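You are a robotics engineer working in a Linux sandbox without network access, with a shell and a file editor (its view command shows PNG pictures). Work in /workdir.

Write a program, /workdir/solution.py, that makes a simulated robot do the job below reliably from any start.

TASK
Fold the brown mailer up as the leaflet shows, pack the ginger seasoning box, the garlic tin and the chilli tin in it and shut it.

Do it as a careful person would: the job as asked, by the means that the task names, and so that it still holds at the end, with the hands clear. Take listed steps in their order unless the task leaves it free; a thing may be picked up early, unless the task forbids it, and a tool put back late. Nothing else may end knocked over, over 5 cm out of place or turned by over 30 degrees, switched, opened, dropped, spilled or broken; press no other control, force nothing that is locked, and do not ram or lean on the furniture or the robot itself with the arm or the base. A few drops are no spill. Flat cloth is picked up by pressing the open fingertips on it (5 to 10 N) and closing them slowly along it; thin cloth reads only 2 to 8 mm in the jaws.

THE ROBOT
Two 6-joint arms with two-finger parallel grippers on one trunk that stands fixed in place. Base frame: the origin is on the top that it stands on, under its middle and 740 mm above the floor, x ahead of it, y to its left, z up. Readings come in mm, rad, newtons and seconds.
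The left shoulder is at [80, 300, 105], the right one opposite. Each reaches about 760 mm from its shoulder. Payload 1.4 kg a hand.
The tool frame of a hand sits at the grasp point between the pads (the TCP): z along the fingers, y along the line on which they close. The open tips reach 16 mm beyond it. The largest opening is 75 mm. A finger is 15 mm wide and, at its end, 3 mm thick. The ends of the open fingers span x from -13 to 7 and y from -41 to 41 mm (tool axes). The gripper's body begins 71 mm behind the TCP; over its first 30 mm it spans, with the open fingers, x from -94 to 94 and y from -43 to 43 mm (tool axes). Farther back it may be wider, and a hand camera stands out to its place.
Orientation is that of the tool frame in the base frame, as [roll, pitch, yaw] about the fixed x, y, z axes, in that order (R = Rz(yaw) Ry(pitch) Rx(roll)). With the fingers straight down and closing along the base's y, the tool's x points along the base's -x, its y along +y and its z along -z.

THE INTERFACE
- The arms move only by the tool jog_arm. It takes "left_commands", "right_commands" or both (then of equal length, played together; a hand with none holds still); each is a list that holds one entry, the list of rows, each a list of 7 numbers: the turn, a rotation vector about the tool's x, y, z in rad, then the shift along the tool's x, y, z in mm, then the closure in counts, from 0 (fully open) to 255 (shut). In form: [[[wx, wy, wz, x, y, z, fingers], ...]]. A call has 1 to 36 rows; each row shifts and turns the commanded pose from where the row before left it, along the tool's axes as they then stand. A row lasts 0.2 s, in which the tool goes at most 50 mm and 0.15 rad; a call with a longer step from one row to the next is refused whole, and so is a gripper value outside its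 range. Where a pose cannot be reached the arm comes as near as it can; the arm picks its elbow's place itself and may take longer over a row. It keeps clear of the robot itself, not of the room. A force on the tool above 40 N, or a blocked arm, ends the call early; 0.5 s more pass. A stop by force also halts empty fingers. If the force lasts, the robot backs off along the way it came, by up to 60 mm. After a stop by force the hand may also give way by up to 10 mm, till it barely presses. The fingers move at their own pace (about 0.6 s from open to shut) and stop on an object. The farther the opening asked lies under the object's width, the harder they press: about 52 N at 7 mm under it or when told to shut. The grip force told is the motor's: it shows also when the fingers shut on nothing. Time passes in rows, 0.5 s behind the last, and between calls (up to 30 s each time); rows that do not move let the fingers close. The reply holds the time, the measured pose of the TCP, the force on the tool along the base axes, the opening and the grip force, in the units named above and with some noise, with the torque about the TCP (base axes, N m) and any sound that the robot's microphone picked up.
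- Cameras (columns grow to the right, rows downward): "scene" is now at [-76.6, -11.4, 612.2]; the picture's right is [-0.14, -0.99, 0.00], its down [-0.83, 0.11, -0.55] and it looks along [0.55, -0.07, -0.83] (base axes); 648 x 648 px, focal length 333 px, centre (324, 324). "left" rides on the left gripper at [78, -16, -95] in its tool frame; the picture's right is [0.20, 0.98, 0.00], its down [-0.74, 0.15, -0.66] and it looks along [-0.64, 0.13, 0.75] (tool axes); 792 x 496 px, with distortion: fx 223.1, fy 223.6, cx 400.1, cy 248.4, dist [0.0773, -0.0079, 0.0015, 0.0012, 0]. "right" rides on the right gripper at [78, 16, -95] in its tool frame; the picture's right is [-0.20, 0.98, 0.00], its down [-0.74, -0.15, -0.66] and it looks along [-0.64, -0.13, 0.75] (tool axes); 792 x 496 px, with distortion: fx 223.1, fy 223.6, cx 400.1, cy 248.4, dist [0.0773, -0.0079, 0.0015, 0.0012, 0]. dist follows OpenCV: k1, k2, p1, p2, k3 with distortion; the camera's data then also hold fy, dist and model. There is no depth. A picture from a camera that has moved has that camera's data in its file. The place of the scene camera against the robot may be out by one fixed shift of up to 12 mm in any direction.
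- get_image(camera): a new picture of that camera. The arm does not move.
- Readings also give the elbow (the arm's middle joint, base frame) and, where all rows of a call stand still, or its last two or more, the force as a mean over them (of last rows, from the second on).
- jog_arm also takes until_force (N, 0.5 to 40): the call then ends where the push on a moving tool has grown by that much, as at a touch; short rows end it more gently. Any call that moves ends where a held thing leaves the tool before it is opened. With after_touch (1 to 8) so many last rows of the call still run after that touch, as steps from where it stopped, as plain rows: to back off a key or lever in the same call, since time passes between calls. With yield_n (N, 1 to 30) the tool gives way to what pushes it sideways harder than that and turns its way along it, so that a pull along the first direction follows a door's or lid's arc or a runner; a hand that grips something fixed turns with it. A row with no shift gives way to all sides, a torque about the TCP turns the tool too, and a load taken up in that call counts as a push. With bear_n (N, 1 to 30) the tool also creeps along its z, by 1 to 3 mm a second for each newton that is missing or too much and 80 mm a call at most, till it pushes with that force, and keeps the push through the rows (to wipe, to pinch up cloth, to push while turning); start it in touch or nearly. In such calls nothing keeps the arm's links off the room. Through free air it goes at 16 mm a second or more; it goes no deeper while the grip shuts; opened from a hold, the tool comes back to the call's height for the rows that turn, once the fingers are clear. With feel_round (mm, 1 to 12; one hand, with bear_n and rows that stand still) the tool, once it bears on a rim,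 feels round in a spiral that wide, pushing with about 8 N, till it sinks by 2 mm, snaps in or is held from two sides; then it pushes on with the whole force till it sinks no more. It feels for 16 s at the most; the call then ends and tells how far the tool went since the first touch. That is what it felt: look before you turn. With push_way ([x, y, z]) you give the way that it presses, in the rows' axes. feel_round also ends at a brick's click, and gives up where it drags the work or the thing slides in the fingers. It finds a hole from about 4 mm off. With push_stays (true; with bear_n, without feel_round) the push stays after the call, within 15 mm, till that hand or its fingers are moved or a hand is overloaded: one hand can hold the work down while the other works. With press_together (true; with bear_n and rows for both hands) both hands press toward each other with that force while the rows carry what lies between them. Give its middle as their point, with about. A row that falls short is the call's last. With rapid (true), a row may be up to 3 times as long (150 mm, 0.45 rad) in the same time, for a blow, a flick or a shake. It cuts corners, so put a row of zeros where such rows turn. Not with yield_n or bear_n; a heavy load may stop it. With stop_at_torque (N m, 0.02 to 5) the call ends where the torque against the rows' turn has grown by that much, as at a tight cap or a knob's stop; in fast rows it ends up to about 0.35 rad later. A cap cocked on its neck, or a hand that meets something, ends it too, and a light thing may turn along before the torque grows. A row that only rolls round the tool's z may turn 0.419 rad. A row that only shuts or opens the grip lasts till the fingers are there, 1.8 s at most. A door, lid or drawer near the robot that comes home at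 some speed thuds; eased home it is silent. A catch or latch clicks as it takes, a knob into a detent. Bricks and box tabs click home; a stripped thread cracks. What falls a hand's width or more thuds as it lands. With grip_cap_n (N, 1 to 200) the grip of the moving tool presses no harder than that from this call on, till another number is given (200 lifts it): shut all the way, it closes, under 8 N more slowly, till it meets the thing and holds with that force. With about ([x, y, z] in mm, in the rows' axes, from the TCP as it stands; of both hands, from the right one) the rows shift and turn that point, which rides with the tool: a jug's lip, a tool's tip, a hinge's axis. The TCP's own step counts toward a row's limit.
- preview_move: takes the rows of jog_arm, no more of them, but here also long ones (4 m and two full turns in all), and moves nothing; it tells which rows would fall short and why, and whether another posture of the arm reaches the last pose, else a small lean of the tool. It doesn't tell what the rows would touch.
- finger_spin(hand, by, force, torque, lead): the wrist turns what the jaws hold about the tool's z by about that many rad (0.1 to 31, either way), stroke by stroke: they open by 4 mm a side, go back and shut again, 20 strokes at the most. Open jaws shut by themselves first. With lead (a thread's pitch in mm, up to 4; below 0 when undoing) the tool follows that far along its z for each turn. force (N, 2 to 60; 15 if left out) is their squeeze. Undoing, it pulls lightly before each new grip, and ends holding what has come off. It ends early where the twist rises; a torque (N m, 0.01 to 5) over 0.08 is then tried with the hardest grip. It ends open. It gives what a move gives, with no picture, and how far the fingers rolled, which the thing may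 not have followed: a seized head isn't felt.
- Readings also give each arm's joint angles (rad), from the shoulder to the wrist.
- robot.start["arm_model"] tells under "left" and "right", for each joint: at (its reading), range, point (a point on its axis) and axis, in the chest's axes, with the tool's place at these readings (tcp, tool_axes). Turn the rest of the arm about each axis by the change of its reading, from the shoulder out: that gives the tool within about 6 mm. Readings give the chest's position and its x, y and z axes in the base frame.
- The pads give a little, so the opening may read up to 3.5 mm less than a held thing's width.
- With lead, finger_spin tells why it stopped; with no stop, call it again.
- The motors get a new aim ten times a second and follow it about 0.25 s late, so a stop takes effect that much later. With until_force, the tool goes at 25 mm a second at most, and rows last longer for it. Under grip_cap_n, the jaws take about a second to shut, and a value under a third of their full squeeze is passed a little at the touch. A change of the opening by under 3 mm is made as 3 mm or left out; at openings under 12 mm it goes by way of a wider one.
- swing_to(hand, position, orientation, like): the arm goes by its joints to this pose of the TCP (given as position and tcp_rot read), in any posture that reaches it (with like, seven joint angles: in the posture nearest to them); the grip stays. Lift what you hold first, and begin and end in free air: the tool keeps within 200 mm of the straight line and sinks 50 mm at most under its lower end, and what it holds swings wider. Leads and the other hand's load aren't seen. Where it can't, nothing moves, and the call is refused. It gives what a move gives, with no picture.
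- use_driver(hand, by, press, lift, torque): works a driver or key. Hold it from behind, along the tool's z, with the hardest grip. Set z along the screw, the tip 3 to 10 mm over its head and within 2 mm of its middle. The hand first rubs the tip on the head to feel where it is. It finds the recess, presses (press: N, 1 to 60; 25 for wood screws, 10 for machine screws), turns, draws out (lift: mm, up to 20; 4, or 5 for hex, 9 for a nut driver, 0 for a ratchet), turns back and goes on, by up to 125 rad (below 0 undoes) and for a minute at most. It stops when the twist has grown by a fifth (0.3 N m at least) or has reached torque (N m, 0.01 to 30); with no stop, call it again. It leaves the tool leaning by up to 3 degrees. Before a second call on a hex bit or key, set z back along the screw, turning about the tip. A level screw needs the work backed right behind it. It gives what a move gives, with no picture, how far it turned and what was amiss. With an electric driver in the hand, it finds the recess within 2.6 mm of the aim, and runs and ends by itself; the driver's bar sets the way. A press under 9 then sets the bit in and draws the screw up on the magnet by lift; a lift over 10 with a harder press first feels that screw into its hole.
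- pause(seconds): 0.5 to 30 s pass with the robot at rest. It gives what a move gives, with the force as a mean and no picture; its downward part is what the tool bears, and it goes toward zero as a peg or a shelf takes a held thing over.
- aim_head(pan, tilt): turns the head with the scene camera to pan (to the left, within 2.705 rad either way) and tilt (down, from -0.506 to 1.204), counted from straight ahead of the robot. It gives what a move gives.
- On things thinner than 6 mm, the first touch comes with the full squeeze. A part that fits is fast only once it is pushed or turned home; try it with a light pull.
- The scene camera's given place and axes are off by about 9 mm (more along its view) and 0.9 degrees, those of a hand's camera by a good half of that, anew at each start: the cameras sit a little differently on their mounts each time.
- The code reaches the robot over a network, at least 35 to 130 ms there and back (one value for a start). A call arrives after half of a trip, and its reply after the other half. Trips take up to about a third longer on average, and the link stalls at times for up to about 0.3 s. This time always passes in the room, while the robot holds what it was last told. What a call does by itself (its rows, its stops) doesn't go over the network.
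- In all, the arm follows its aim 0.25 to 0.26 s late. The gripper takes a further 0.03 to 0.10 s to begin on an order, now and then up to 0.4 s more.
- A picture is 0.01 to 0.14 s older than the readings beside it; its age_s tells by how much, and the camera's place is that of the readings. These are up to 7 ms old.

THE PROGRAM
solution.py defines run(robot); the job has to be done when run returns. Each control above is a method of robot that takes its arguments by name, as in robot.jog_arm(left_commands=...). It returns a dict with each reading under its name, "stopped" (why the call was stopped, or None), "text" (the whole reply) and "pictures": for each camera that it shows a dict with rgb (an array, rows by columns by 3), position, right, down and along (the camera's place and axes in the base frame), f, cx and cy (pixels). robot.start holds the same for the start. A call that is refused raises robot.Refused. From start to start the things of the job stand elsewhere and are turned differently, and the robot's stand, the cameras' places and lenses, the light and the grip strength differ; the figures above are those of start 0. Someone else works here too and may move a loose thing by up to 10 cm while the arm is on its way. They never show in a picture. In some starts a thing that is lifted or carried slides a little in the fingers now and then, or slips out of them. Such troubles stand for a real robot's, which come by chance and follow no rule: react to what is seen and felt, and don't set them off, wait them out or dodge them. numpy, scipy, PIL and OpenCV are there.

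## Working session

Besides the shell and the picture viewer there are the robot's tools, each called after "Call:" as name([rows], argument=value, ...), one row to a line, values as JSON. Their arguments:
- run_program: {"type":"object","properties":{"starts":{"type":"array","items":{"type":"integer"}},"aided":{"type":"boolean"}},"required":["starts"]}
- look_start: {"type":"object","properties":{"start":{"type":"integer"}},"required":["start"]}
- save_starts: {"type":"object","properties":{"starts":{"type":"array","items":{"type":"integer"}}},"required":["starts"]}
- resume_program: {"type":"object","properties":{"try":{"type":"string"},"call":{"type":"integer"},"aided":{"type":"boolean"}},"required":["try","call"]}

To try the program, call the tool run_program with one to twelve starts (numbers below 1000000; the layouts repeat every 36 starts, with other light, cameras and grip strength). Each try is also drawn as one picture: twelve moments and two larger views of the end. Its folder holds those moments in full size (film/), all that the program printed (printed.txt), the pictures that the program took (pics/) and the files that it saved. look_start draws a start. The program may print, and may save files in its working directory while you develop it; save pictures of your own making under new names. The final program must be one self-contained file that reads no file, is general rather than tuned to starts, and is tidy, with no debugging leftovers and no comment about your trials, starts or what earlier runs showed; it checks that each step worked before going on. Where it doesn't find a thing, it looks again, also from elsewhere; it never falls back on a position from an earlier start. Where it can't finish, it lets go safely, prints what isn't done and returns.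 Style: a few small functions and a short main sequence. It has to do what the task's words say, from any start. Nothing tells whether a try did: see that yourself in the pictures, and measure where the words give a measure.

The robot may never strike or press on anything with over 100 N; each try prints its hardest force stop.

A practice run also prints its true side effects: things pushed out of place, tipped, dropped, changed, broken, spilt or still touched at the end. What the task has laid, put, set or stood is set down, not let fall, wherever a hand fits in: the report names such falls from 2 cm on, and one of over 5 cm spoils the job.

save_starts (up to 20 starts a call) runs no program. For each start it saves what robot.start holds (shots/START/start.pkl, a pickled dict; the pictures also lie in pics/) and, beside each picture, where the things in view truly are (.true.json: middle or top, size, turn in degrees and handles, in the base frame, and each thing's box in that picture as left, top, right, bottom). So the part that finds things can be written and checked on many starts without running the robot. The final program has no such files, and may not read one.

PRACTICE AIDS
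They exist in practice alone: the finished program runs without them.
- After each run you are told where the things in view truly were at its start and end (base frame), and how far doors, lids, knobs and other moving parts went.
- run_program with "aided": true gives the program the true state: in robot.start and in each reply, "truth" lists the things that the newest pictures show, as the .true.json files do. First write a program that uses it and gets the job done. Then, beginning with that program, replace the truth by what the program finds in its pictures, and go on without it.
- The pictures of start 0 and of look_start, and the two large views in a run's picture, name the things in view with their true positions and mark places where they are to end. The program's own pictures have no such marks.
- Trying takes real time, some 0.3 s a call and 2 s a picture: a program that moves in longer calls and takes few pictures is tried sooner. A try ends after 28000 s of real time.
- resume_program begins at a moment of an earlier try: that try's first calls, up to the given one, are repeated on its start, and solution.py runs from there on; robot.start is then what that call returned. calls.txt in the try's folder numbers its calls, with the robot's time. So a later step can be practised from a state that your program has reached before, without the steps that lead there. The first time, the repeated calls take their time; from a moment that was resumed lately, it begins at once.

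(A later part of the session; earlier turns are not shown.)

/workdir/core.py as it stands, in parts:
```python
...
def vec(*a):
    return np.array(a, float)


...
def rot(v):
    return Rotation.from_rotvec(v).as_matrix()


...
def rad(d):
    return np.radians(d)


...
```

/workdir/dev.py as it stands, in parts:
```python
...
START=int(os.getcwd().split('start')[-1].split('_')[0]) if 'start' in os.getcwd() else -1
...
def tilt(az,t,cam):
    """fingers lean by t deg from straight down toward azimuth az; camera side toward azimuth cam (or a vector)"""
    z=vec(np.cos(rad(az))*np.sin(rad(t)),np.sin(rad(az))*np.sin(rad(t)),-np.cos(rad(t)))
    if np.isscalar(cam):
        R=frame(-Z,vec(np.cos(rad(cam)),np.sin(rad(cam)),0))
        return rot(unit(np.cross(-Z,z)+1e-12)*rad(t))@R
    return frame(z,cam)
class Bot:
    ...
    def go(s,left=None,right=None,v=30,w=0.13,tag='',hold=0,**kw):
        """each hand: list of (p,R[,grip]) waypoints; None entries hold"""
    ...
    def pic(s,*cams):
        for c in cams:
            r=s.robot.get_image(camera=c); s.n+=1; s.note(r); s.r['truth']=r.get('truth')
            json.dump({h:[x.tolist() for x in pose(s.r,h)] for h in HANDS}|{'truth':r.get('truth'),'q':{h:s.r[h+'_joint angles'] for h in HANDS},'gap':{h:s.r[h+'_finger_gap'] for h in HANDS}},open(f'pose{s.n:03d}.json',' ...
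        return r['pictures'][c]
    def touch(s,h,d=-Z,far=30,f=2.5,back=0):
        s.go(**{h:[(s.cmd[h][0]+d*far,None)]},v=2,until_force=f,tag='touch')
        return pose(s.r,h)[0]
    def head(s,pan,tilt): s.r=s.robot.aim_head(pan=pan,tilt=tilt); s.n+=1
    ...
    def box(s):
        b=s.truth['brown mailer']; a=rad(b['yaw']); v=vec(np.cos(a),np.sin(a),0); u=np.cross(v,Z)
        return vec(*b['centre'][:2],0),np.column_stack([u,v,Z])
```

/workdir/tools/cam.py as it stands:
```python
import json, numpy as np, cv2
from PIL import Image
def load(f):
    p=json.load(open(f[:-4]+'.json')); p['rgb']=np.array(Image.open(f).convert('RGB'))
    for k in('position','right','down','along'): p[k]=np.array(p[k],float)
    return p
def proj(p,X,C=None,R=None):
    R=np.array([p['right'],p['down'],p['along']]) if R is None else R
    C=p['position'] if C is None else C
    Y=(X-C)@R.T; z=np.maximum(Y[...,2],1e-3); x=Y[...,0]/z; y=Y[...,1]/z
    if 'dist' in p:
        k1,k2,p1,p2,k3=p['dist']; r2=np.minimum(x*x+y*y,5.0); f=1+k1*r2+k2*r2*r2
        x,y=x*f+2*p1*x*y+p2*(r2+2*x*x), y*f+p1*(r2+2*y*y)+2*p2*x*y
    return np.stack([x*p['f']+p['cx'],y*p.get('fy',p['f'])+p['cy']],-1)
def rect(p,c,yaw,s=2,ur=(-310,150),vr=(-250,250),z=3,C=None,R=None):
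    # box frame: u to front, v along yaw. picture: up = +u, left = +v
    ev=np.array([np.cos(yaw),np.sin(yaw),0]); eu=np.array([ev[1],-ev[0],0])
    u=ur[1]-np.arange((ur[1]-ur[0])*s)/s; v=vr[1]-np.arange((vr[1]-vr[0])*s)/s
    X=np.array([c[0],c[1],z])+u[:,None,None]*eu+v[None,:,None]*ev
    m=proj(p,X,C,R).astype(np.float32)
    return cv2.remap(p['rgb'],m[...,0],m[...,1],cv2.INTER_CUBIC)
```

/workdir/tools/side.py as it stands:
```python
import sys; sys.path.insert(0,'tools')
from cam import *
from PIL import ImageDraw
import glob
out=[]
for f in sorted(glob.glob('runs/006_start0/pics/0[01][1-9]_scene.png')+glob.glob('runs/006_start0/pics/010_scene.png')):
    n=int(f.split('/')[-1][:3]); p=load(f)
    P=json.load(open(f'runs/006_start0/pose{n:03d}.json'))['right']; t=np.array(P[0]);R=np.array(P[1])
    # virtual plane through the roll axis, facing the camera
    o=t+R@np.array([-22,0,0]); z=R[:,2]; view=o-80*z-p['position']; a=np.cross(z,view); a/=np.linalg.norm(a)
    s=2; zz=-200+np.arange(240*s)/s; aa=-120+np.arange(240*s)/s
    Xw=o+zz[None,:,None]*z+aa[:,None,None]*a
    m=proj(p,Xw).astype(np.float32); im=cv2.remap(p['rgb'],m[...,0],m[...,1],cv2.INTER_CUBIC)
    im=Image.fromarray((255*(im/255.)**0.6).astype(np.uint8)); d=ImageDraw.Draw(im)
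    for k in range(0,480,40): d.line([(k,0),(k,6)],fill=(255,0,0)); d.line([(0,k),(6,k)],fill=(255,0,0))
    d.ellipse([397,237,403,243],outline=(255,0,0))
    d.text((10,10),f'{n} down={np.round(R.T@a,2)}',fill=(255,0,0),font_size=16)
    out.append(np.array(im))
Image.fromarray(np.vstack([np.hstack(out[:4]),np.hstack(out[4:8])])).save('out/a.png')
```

View /workdir/out/a.png

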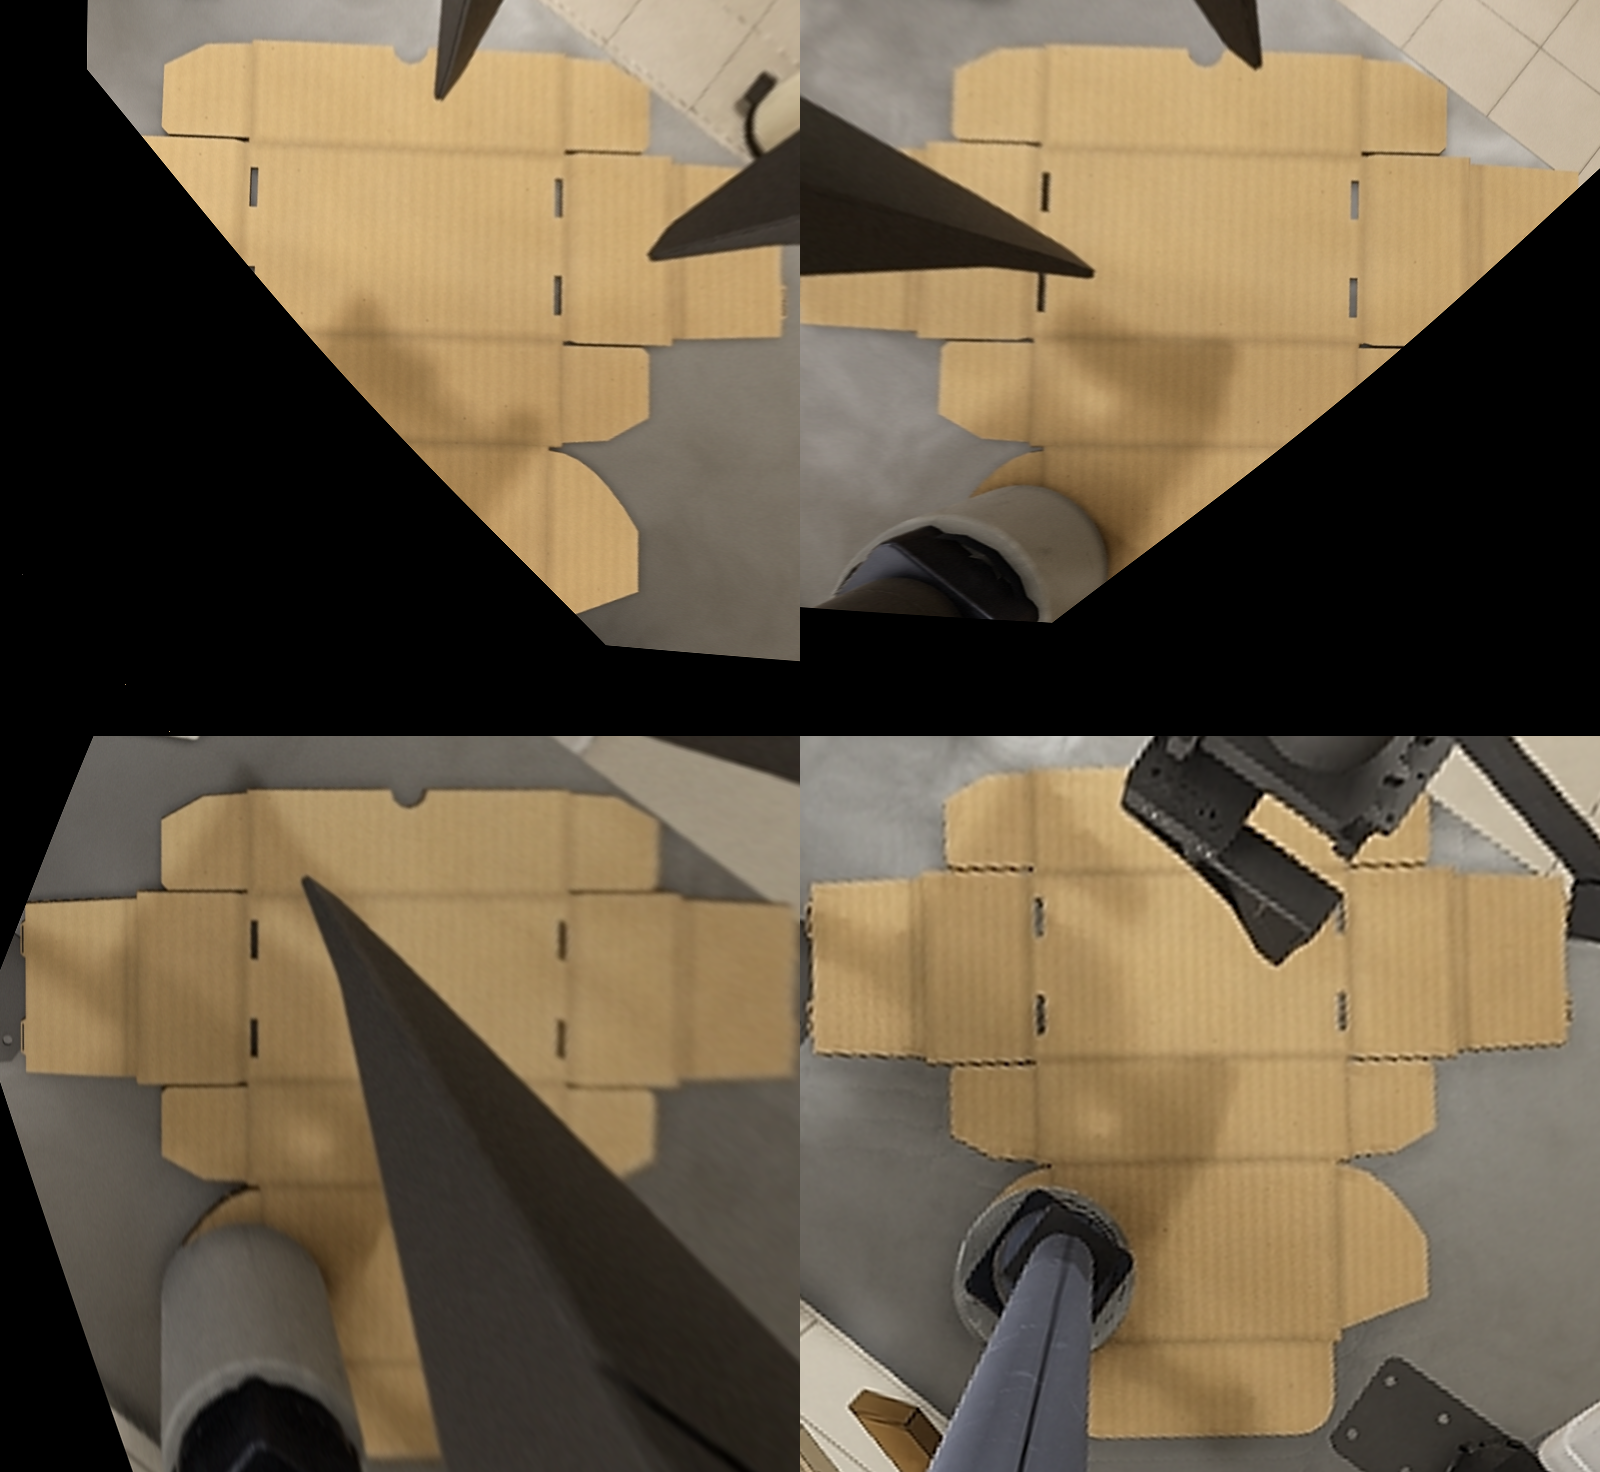

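View /workdir/out/b.png

```text
The path /workdir/out/b.png does not exist. Please provide a valid path.
```

```bash
cd /workdir; rm -f out/a.png; python3 - <<'E'
s=open('tools/side.py').read()
s=s.replace("for f in sorted(glob.glob('runs/006_start0/pics/0[01][1-9]_scene.png')+glob.glob('runs/006_start0/pics/010_scene.png')):","for f,pf in zip(sorted(glob.glob('runs/006_start0/pics/*_scene.png'))[1:],sorted(glob.glob('runs/006_start0/pose*.json'))):")
s=s.replace("open(f'runs/006_start0/pose{n:03d}.json')","open(pf)")
open('tools/side.py','w').write(s)
E
python3 tools/side.py; cd runs/006_start21/pics; ls *.png; python3 -c "
from PIL import Image
import glob
ims=[Image.open(f).crop((250,120,550,330)).resize((600,420),Image.LANCZOS) for f in sorted(glob.glob('*left.png'))[1:4]]
M=Image.new('RGB',(1800,420))
for i,m in enumerate(ims): M.paste(m,(600*i,0))
M.save('/workdir/out/b.png')"; cat ../calls.txt | head -12
```

```text
000_left.png
000_right.png
000_scene.png
002_scene.png
009_left.png
014_left.png
020_left.png
024_left.png
051_scene.png
1 1.4 s aim_head
2 1.4 s get_image
3 5.0 s jog_arm
4 7.5 s jog_arm
5 8.3 s jog_arm
6 11.1 s jog_arm
7 11.9 s jog_arm
8 11.9 s get_image
9 12.7 s jog_arm
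10 13.5 s jog_arm
11 14.3 s jog_arm
12 14.4 s get_image
```

View /workdir/out/a.png

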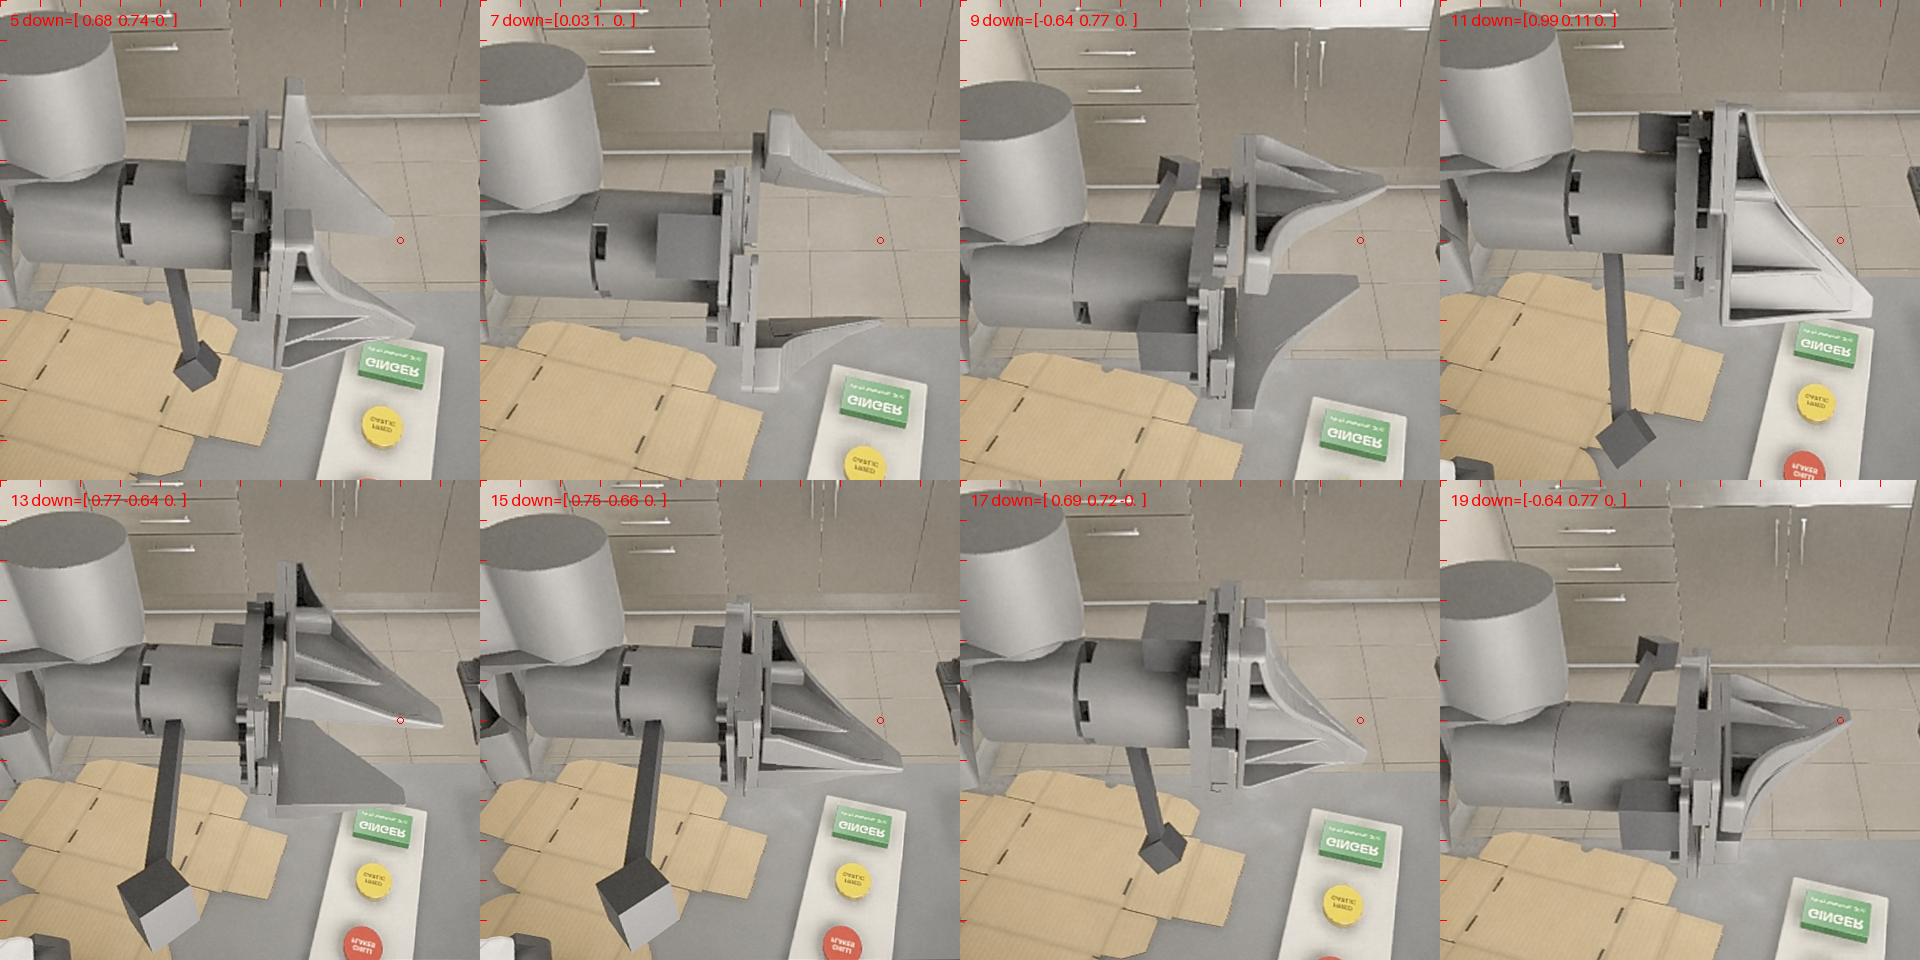

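View /workdir/out/b.png

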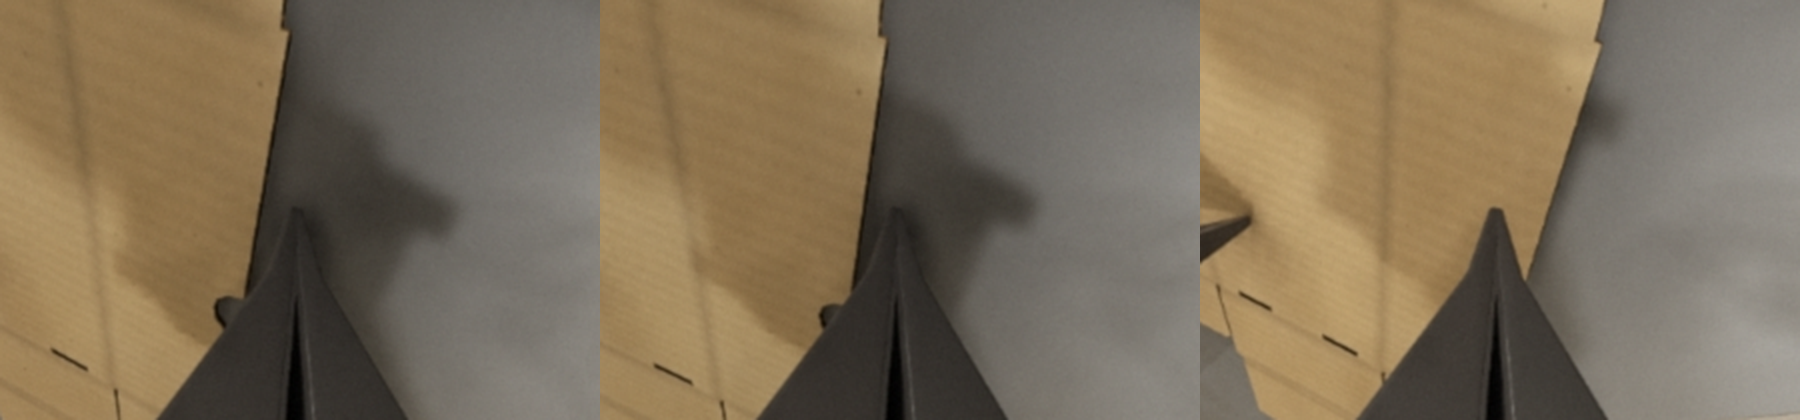

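```bash
cd /workdir
cat >> dev.py <<'E'
def at(p,R,tool=(0,0,16),g=None):
    q=np.array(p,float)-R@np.array(tool,float)
    return (q,R) if g is None else (q,R,g)
E
cat > solution.py <<'E'
import sys; sys.path.insert(0,'/workdir')
from dev import *
def lift(b):
    b.head(0,1.1); b.pic('scene')
    c,B=b.box(); P=lambda u,v,z:c+B@vec(u,v,z); A=37
    Rr=tilt(70,35,250); Rl=tilt(A+180,10,A+90)
    s=np.sign(Rl[:,1]@B[:,0]); F=(0,s*37.5,16)
    b.go(right=[(P(-30,-30,100),Rr,255),(P(-30,-30,30),Rr)],left=[at(P(130,50,100),Rl,F,0),at(P(130,50,12),Rl,F)])
    p=b.touch('right'); b.go(right=[(p-Z*4,Rr)])
    p=b.touch('left'); z0=(p+Rl@F)[2]; print('z0',z0)
    T=lambda u,z:at(P(u,50,z+z0),Rl,F)
    b.go(left=[T(130,1)]); b.pic('left')
    for u in (120,114,108): b.go(left=[T(u,1)],v=4)
    b.pic('left')
    for a in (8,20,32):
        b.go(left=[T(56.5+54*np.cos(rad(a)),1+54*np.sin(rad(a)))],v=4)
    b.pic('left')
    b.go(left=[T(135,30)],hold=3)
def run(robot):
    b=Bot(robot)
    lift(b)
    print('real',time.time()-b.t0)
E
(top -b -d 5 -n 14 | grep -E "^%Cpu|python" > out/top.txt &)
```

```text
(no output)
```

Call:
run_program(starts=[21], aided=true)

```text
start 21: the program ran to its end; ended at 19 s after 17 calls; force stops 0; side effects: kit box is still touched; picture: runs/007_start21/film.png
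truly, at the start (base frame, mm): brown mailer middle [212.0, 38.0, 2.0], turned 127.0 degrees; ginger seasoning box middle [291.0, 302.0, 17.0], turned 28.0 degrees; brown mailer inside top [209.0, 35.0, 3.0], turned 127.0 degrees; garlic tin middle [249.0, 382.0, 17.0], turned 28.0 degrees; chilli tin middle [207.0, 462.0, 17.0], turned 28.0 degrees; white prep board middle [249.0, 382.0, 4.0], turned 28.0 degrees; brown mailer left inner wall middle [332.0, -122.0, 2.0], turned to 0.0 degrees (shut 90.0, open 0.0); brown mailer right front ear middle [209.0, 186.0, 2.0], turned to -0.0 degrees (shut 90.0, open 0.0); brown mailer left wall top middle [311.0, -94.0, 2.0], turned to 0.0 degrees (shut 90.0, open 0.0); brown mailer front wall middle [282.0, 90.0, 2.0], turned to 0.0 degrees (shut 90.0, open 0.0); brown mailer left outer wall middle [290.0, -66.0, 2.0], turned to -0.0 degrees (shut 90.0, open 0.0); brown mailer left back ear middle [215.0, -110.0, 2.0], turned to 0.0 degrees (shut 90.0, open 0.0); brown mailer left front ear middle [354.0, -6.0, 2.0], turned to -0.0 degrees (shut 90.0, open 0.0); brown mailer left lid wing middle [139.0, -156.0, 2.0], turned to 0.0 degrees (shut 90.0, open 0.0); brown mailer right outer wall middle [134.0, 141.0, 2.0], turned to -0.0 degrees (shut 90.0, open 0.0); brown mailer right wall top middle [113.0, 169.0, 2.0], turned to 0.0 degrees (shut 90.0, open 0.0)
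truly, at the end (base frame, mm): brown mailer middle [212.0, 40.0, 2.0], turned 128.0 degrees; ginger seasoning box middle [291.0, 302.0, 17.0], turned 28.0 degrees; brown mailer inside top [209.0, 37.0, 3.0], turned 128.0 degrees; garlic tin middle [249.0, 382.0, 17.0], turned 28.0 degrees; chilli tin middle [207.0, 462.0, 17.0], turned 28.0 degrees; brown mailer back wall middle [142.0, -14.0, 2.0], turned to 0.0 degrees (shut 90.0, open 0.0); brown mailer front wall middle [282.0, 93.0, 2.0], turned to -0.0 degrees (shut 90.0, open 0.0); brown mailer right front ear middle [207.0, 187.0, 2.0], turned to -0.0 degrees (shut 90.0, open 0.0); brown mailer left outer wall middle [291.0, -63.0, 2.0], turned to 0.0 degrees (shut 90.0, open 0.0); brown mailer left back ear middle [217.0, -108.0, 2.0], turned to 0.0 degrees (shut 90.0, open 0.0); brown mailer right outer wall middle [133.0, 143.0, 2.0], turned to 0.0 degrees (shut 90.0, open 0.0); brown mailer left wall top middle [313.0, -91.0, 2.0], turned to -0.0 degrees (shut 90.0, open 0.0); brown mailer lid middle [74.0, -67.0, 2.0], turned to 0.0 degrees (shut 90.0, open 0.0); brown mailer left front ear middle [354.0, -3.0, 2.0], turned to 0.0 degrees (shut 90.0, open 0.0); brown mailer right back ear middle [70.0, 82.0, 2.0], turned to 0.0 degrees (shut 90.0, open 0.0); brown mailer right wall top middle [111.0, 170.0, 2.0], turned to -0.0 degrees (shut 90.0, open 0.0)
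truly, parts that move: brown mailer left inner wall turns from 90 (shut) to 0 (open) degrees: 0 at the start, 0 to 0 on the way, 0 at the end; brown mailer right front ear turns from 90 (shut) to 0 (open) degrees: -0 at the start, -0 to -0 on the way, -0 at the end; brown mailer left wall top turns from 90 (shut) to 0 (open) degrees: 0 at the start, 0 to 0 on the way, -0 at the end; brown mailer front wall turns from 90 (shut) to 0 (open) degrees: 0 at the start, 0 to 0.1 on the way, -0 at the end; brown mailer left outer wall turns from 90 (shut) to 0 (open) degrees: -0 at the start, -0 to -0 on the way, 0 at the end; brown mailer left back ear turns from 90 (shut) to 0 (open) degrees: 0 at the start, 0 to 0 on the way, 0 at the end; brown mailer left front ear turns from 90 (shut) to 0 (open) degrees: -0 at the start, -0 to -0 on the way, 0 at the end; brown mailer left lid wing turns from 90 (shut) to 0 (open) degrees: 0 at the start, 0 to 0 on the way, 0 at the end
#3 5s  L[254.9 139.2  37. ] e[-3.6  3.6  2.7] 1d F[ 1. -0.  0.] g75 R[201.9 -10.2  28.3] e[-4.2 -6.2 -1.7] 2d F[ 0. -0.  1.] g0 | box [212.0, 38.0, 2.0] 127.0 t0 
   TEXT ["stopped in row 8 (right hand): the force on the tool changed by as much as was asked; the commanded pose now lies on the row's line, as far along as the tool got"]
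#4 7s touch R[204.5  -3.7  20.2] e[0. 0. 0.] 0d F[-1. -2.  0.] g0 | box [213.0, 39.0, 2.0] 127.0 t0 
#5 8s  R[204.9  -2.6  19.2] e[0.4 1.1 3. ] 0d F[-1. -3.  9.] g0 | box [213.0, 40.0, 2.0] 127.0 t0 
   TEXT ["stopped in row 8 (left hand): the force on the tool changed by as much as was asked; the commanded pose now lies on the row's line, as far along as the tool got"]
#6 10s touch L[258.  137.   24.2] e[0. 0. 0.] 0d F[-0. -1.  2.] g75 | box [214.0, 40.0, 2.0] 127.0 t0 
z0 1.9312692892947823
#7 11s  L[258.7 136.1  24.9] e[ 0.2  0.5 -0.3] 0d F[-2.  1. -1.] g75 | box [214.0, 40.0, 2.0] 127.0 t0 
#9 12s  L[251.9 131.2  25. ] e[ 1.4  1.6 -0.2] 1d F[ 2. -1.  0.] g75 | box [214.0, 40.0, 2.0] 127.0 t0 
#10 13s  L[248.8 129.   24.6] e[ 3.1  3.  -0.6] 1d F[ 4.  0. -1.] g75 | box [213.0, 40.0, 2.0] 127.0 t0 
#11 14s  L[246.6 127.9  24.2] e[ 5.7  5.5 -1. ] 2d F[5. 1. 0.] g75 | box [213.0, 40.0, 2.0] 127.0 t0 
#13 15s  L[243.8 124.3  30.7] e[ 1.3  0.7 -2. ] 1d F[ 1.  0. -2.] g75 | box [212.0, 40.0, 2.0] 128.0 t0 
#14 16s  L[241.6 122.5  42. ] e[ 1.3  0.6 -1.7] 1d F[-0.  0. -1.] g75 | box [212.0, 40.0, 2.0] 128.0 t0 
#15 18s  L[238.5 118.8  51.7] e[ 2.2 -0.1 -2.1] 1d F[ 1.  0. -1.] g75 | box [212.0, 40.0, 2.0] 128.0 t0 
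#17 19s  L[262.5 138.9  54.5] e[0.  0.3 0.3] 0d F[-2.  0. -1.] g75 | box [212.0, 40.0, 2.0] 128.0 t0 
real 45.611170053482056
```

```bash
cd /workdir; cat > tools/crop.py <<'E'
import sys
from PIL import Image, ImageDraw
x0,y0,x1,y1,s,cols=map(int,sys.argv[1:7]); fs=sys.argv[7:]
w,h=(x1-x0)*s,(y1-y0)*s
M=Image.new('RGB',(w*min(cols,len(fs)),h*((len(fs)+cols-1)//cols)))
for i,f in enumerate(fs):
    M.paste(Image.open(f).convert('RGB').crop((x0,y0,x1,y1)).resize((w,h),Image.LANCZOS),(w*(i%cols),h*(i//cols)))
    ImageDraw.Draw(M).text((w*(i%cols)+3,h*(i//cols)+2),f.split('/')[-1][:-4],fill=(255,0,0),font_size=14)
M.save('/workdir/out/a.png')
E
python3 tools/crop.py 410 190 520 290 4 3 $(ls runs/007_start21/pics/*left.png | tail -3)
```

```text
(no output)
```

View /workdir/out/a.png

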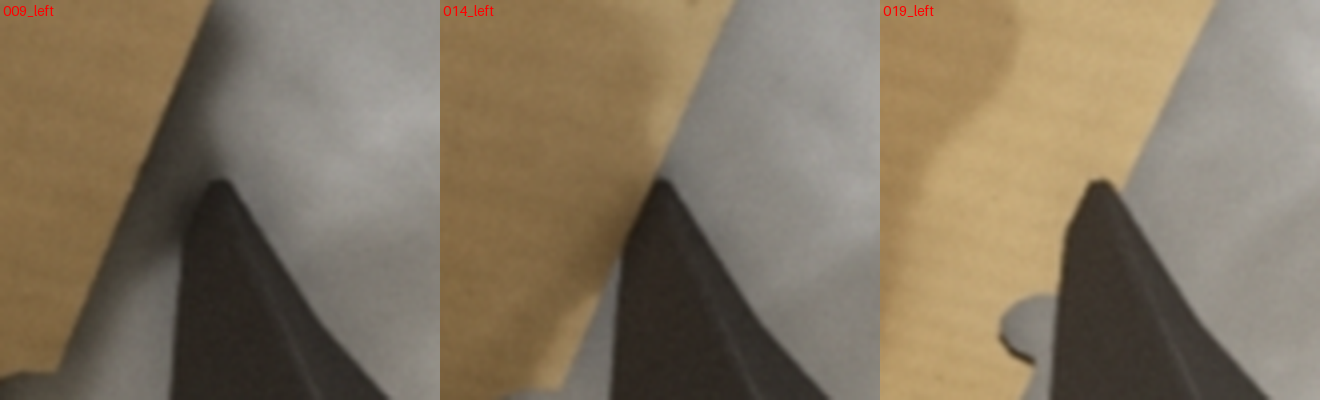

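```bash
cd /workdir; cat > solution.py <<'E'
import sys; sys.path.insert(0,'/workdir')
from dev import *
def lift(b,tests):
    b.head(0,1.1); b.pic('scene')
    c,B=b.box(); P=lambda u,v,z:c+B@vec(u,v,z); A=37
    Rr=tilt(70,35,250)
    b.go(right=[(P(-30,-30,100),Rr,255),(P(-30,-30,30),Rr)])
    p=b.touch('right'); b.go(right=[(p-Z*10,Rr)])
    for t,depth,dz in tests:
        print('TEST',t,depth,dz)
        c,B=b.box()
        Rl=tilt(A+180,t,A+90); s=np.sign(Rl[:,1]@B[:,0]); F=(0,s*37.5,16)
        b.go(left=[at(P(128,50,40),Rl,F,0),at(P(128,50,10),Rl,F)])
        p=b.touch('left'); z0=(p+Rl@F)[2]
        T=lambda u,z:at(P(u,50,z+z0),Rl,F)
        b.go(left=[T(128,dz),T(120-depth,dz)],v=5)
        for z in (2,4,7,12,20):
            b.go(left=[T(120-depth,dz+z)],v=2)
        if b.truth['front wall']['now']>3: 
            b.pic('left'); b.go(left=[T(140,25)],hold=3); return
def over(b):
    b.head(0,1.1); b.pic('scene')
    c,B=b.box(); R=tilt(0,0,217)
    b.go(right=[(c+Z*100,R),(c+Z*30,R)]); p=b.touch('right'); z=p[2]
    b.go(right=[(vec(320,30,z),tilt(0,0,182))],v=8,w=0.05,bear_n=3)
    b.pic('scene')
    b.go(right=[(vec(320,30,60),tilt(0,0,182))])
    c,B=b.box(); P=lambda u,v,z:c+B@vec(u,v,z); A=b.truth['brown mailer']['yaw']-90
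    Rr=tilt(70,35,250)
    b.go(right=[(P(0,-50,60),Rr,255),(P(0,-50,30),Rr)])
    p=b.touch('right'); b.go(right=[(p-Z*8,Rr)])
    Rl=rot(B[:,0]*rad(-15))@tilt(A+180,12,A+90); s=np.sign(Rl[:,1]@B[:,0]); F=(0,s*37.5,16)
    T=lambda u,z:at(P(u,80,z),Rl,F)
    b.go(left=[T(135,50),T(135,-10)]); b.pic('left')
    for u,z in((120,-10),(114,-8),(112,-4),(110,0),(108,5),(105,12),(100,20)): b.go(left=[T(u,z)],v=3)
    b.pic('left')
def run(robot):
    b=Bot(robot)
    if START==21: lift(b,[(10,18,0.5),(10,28,0.5),(5,28,0)])
    if START==57: lift(b,[(25,12,1),(25,22,1),(35,15,1)])
    if START==93: over(b)
    print('real',time.time()-b.t0)
E
```

```text
(no output)
```

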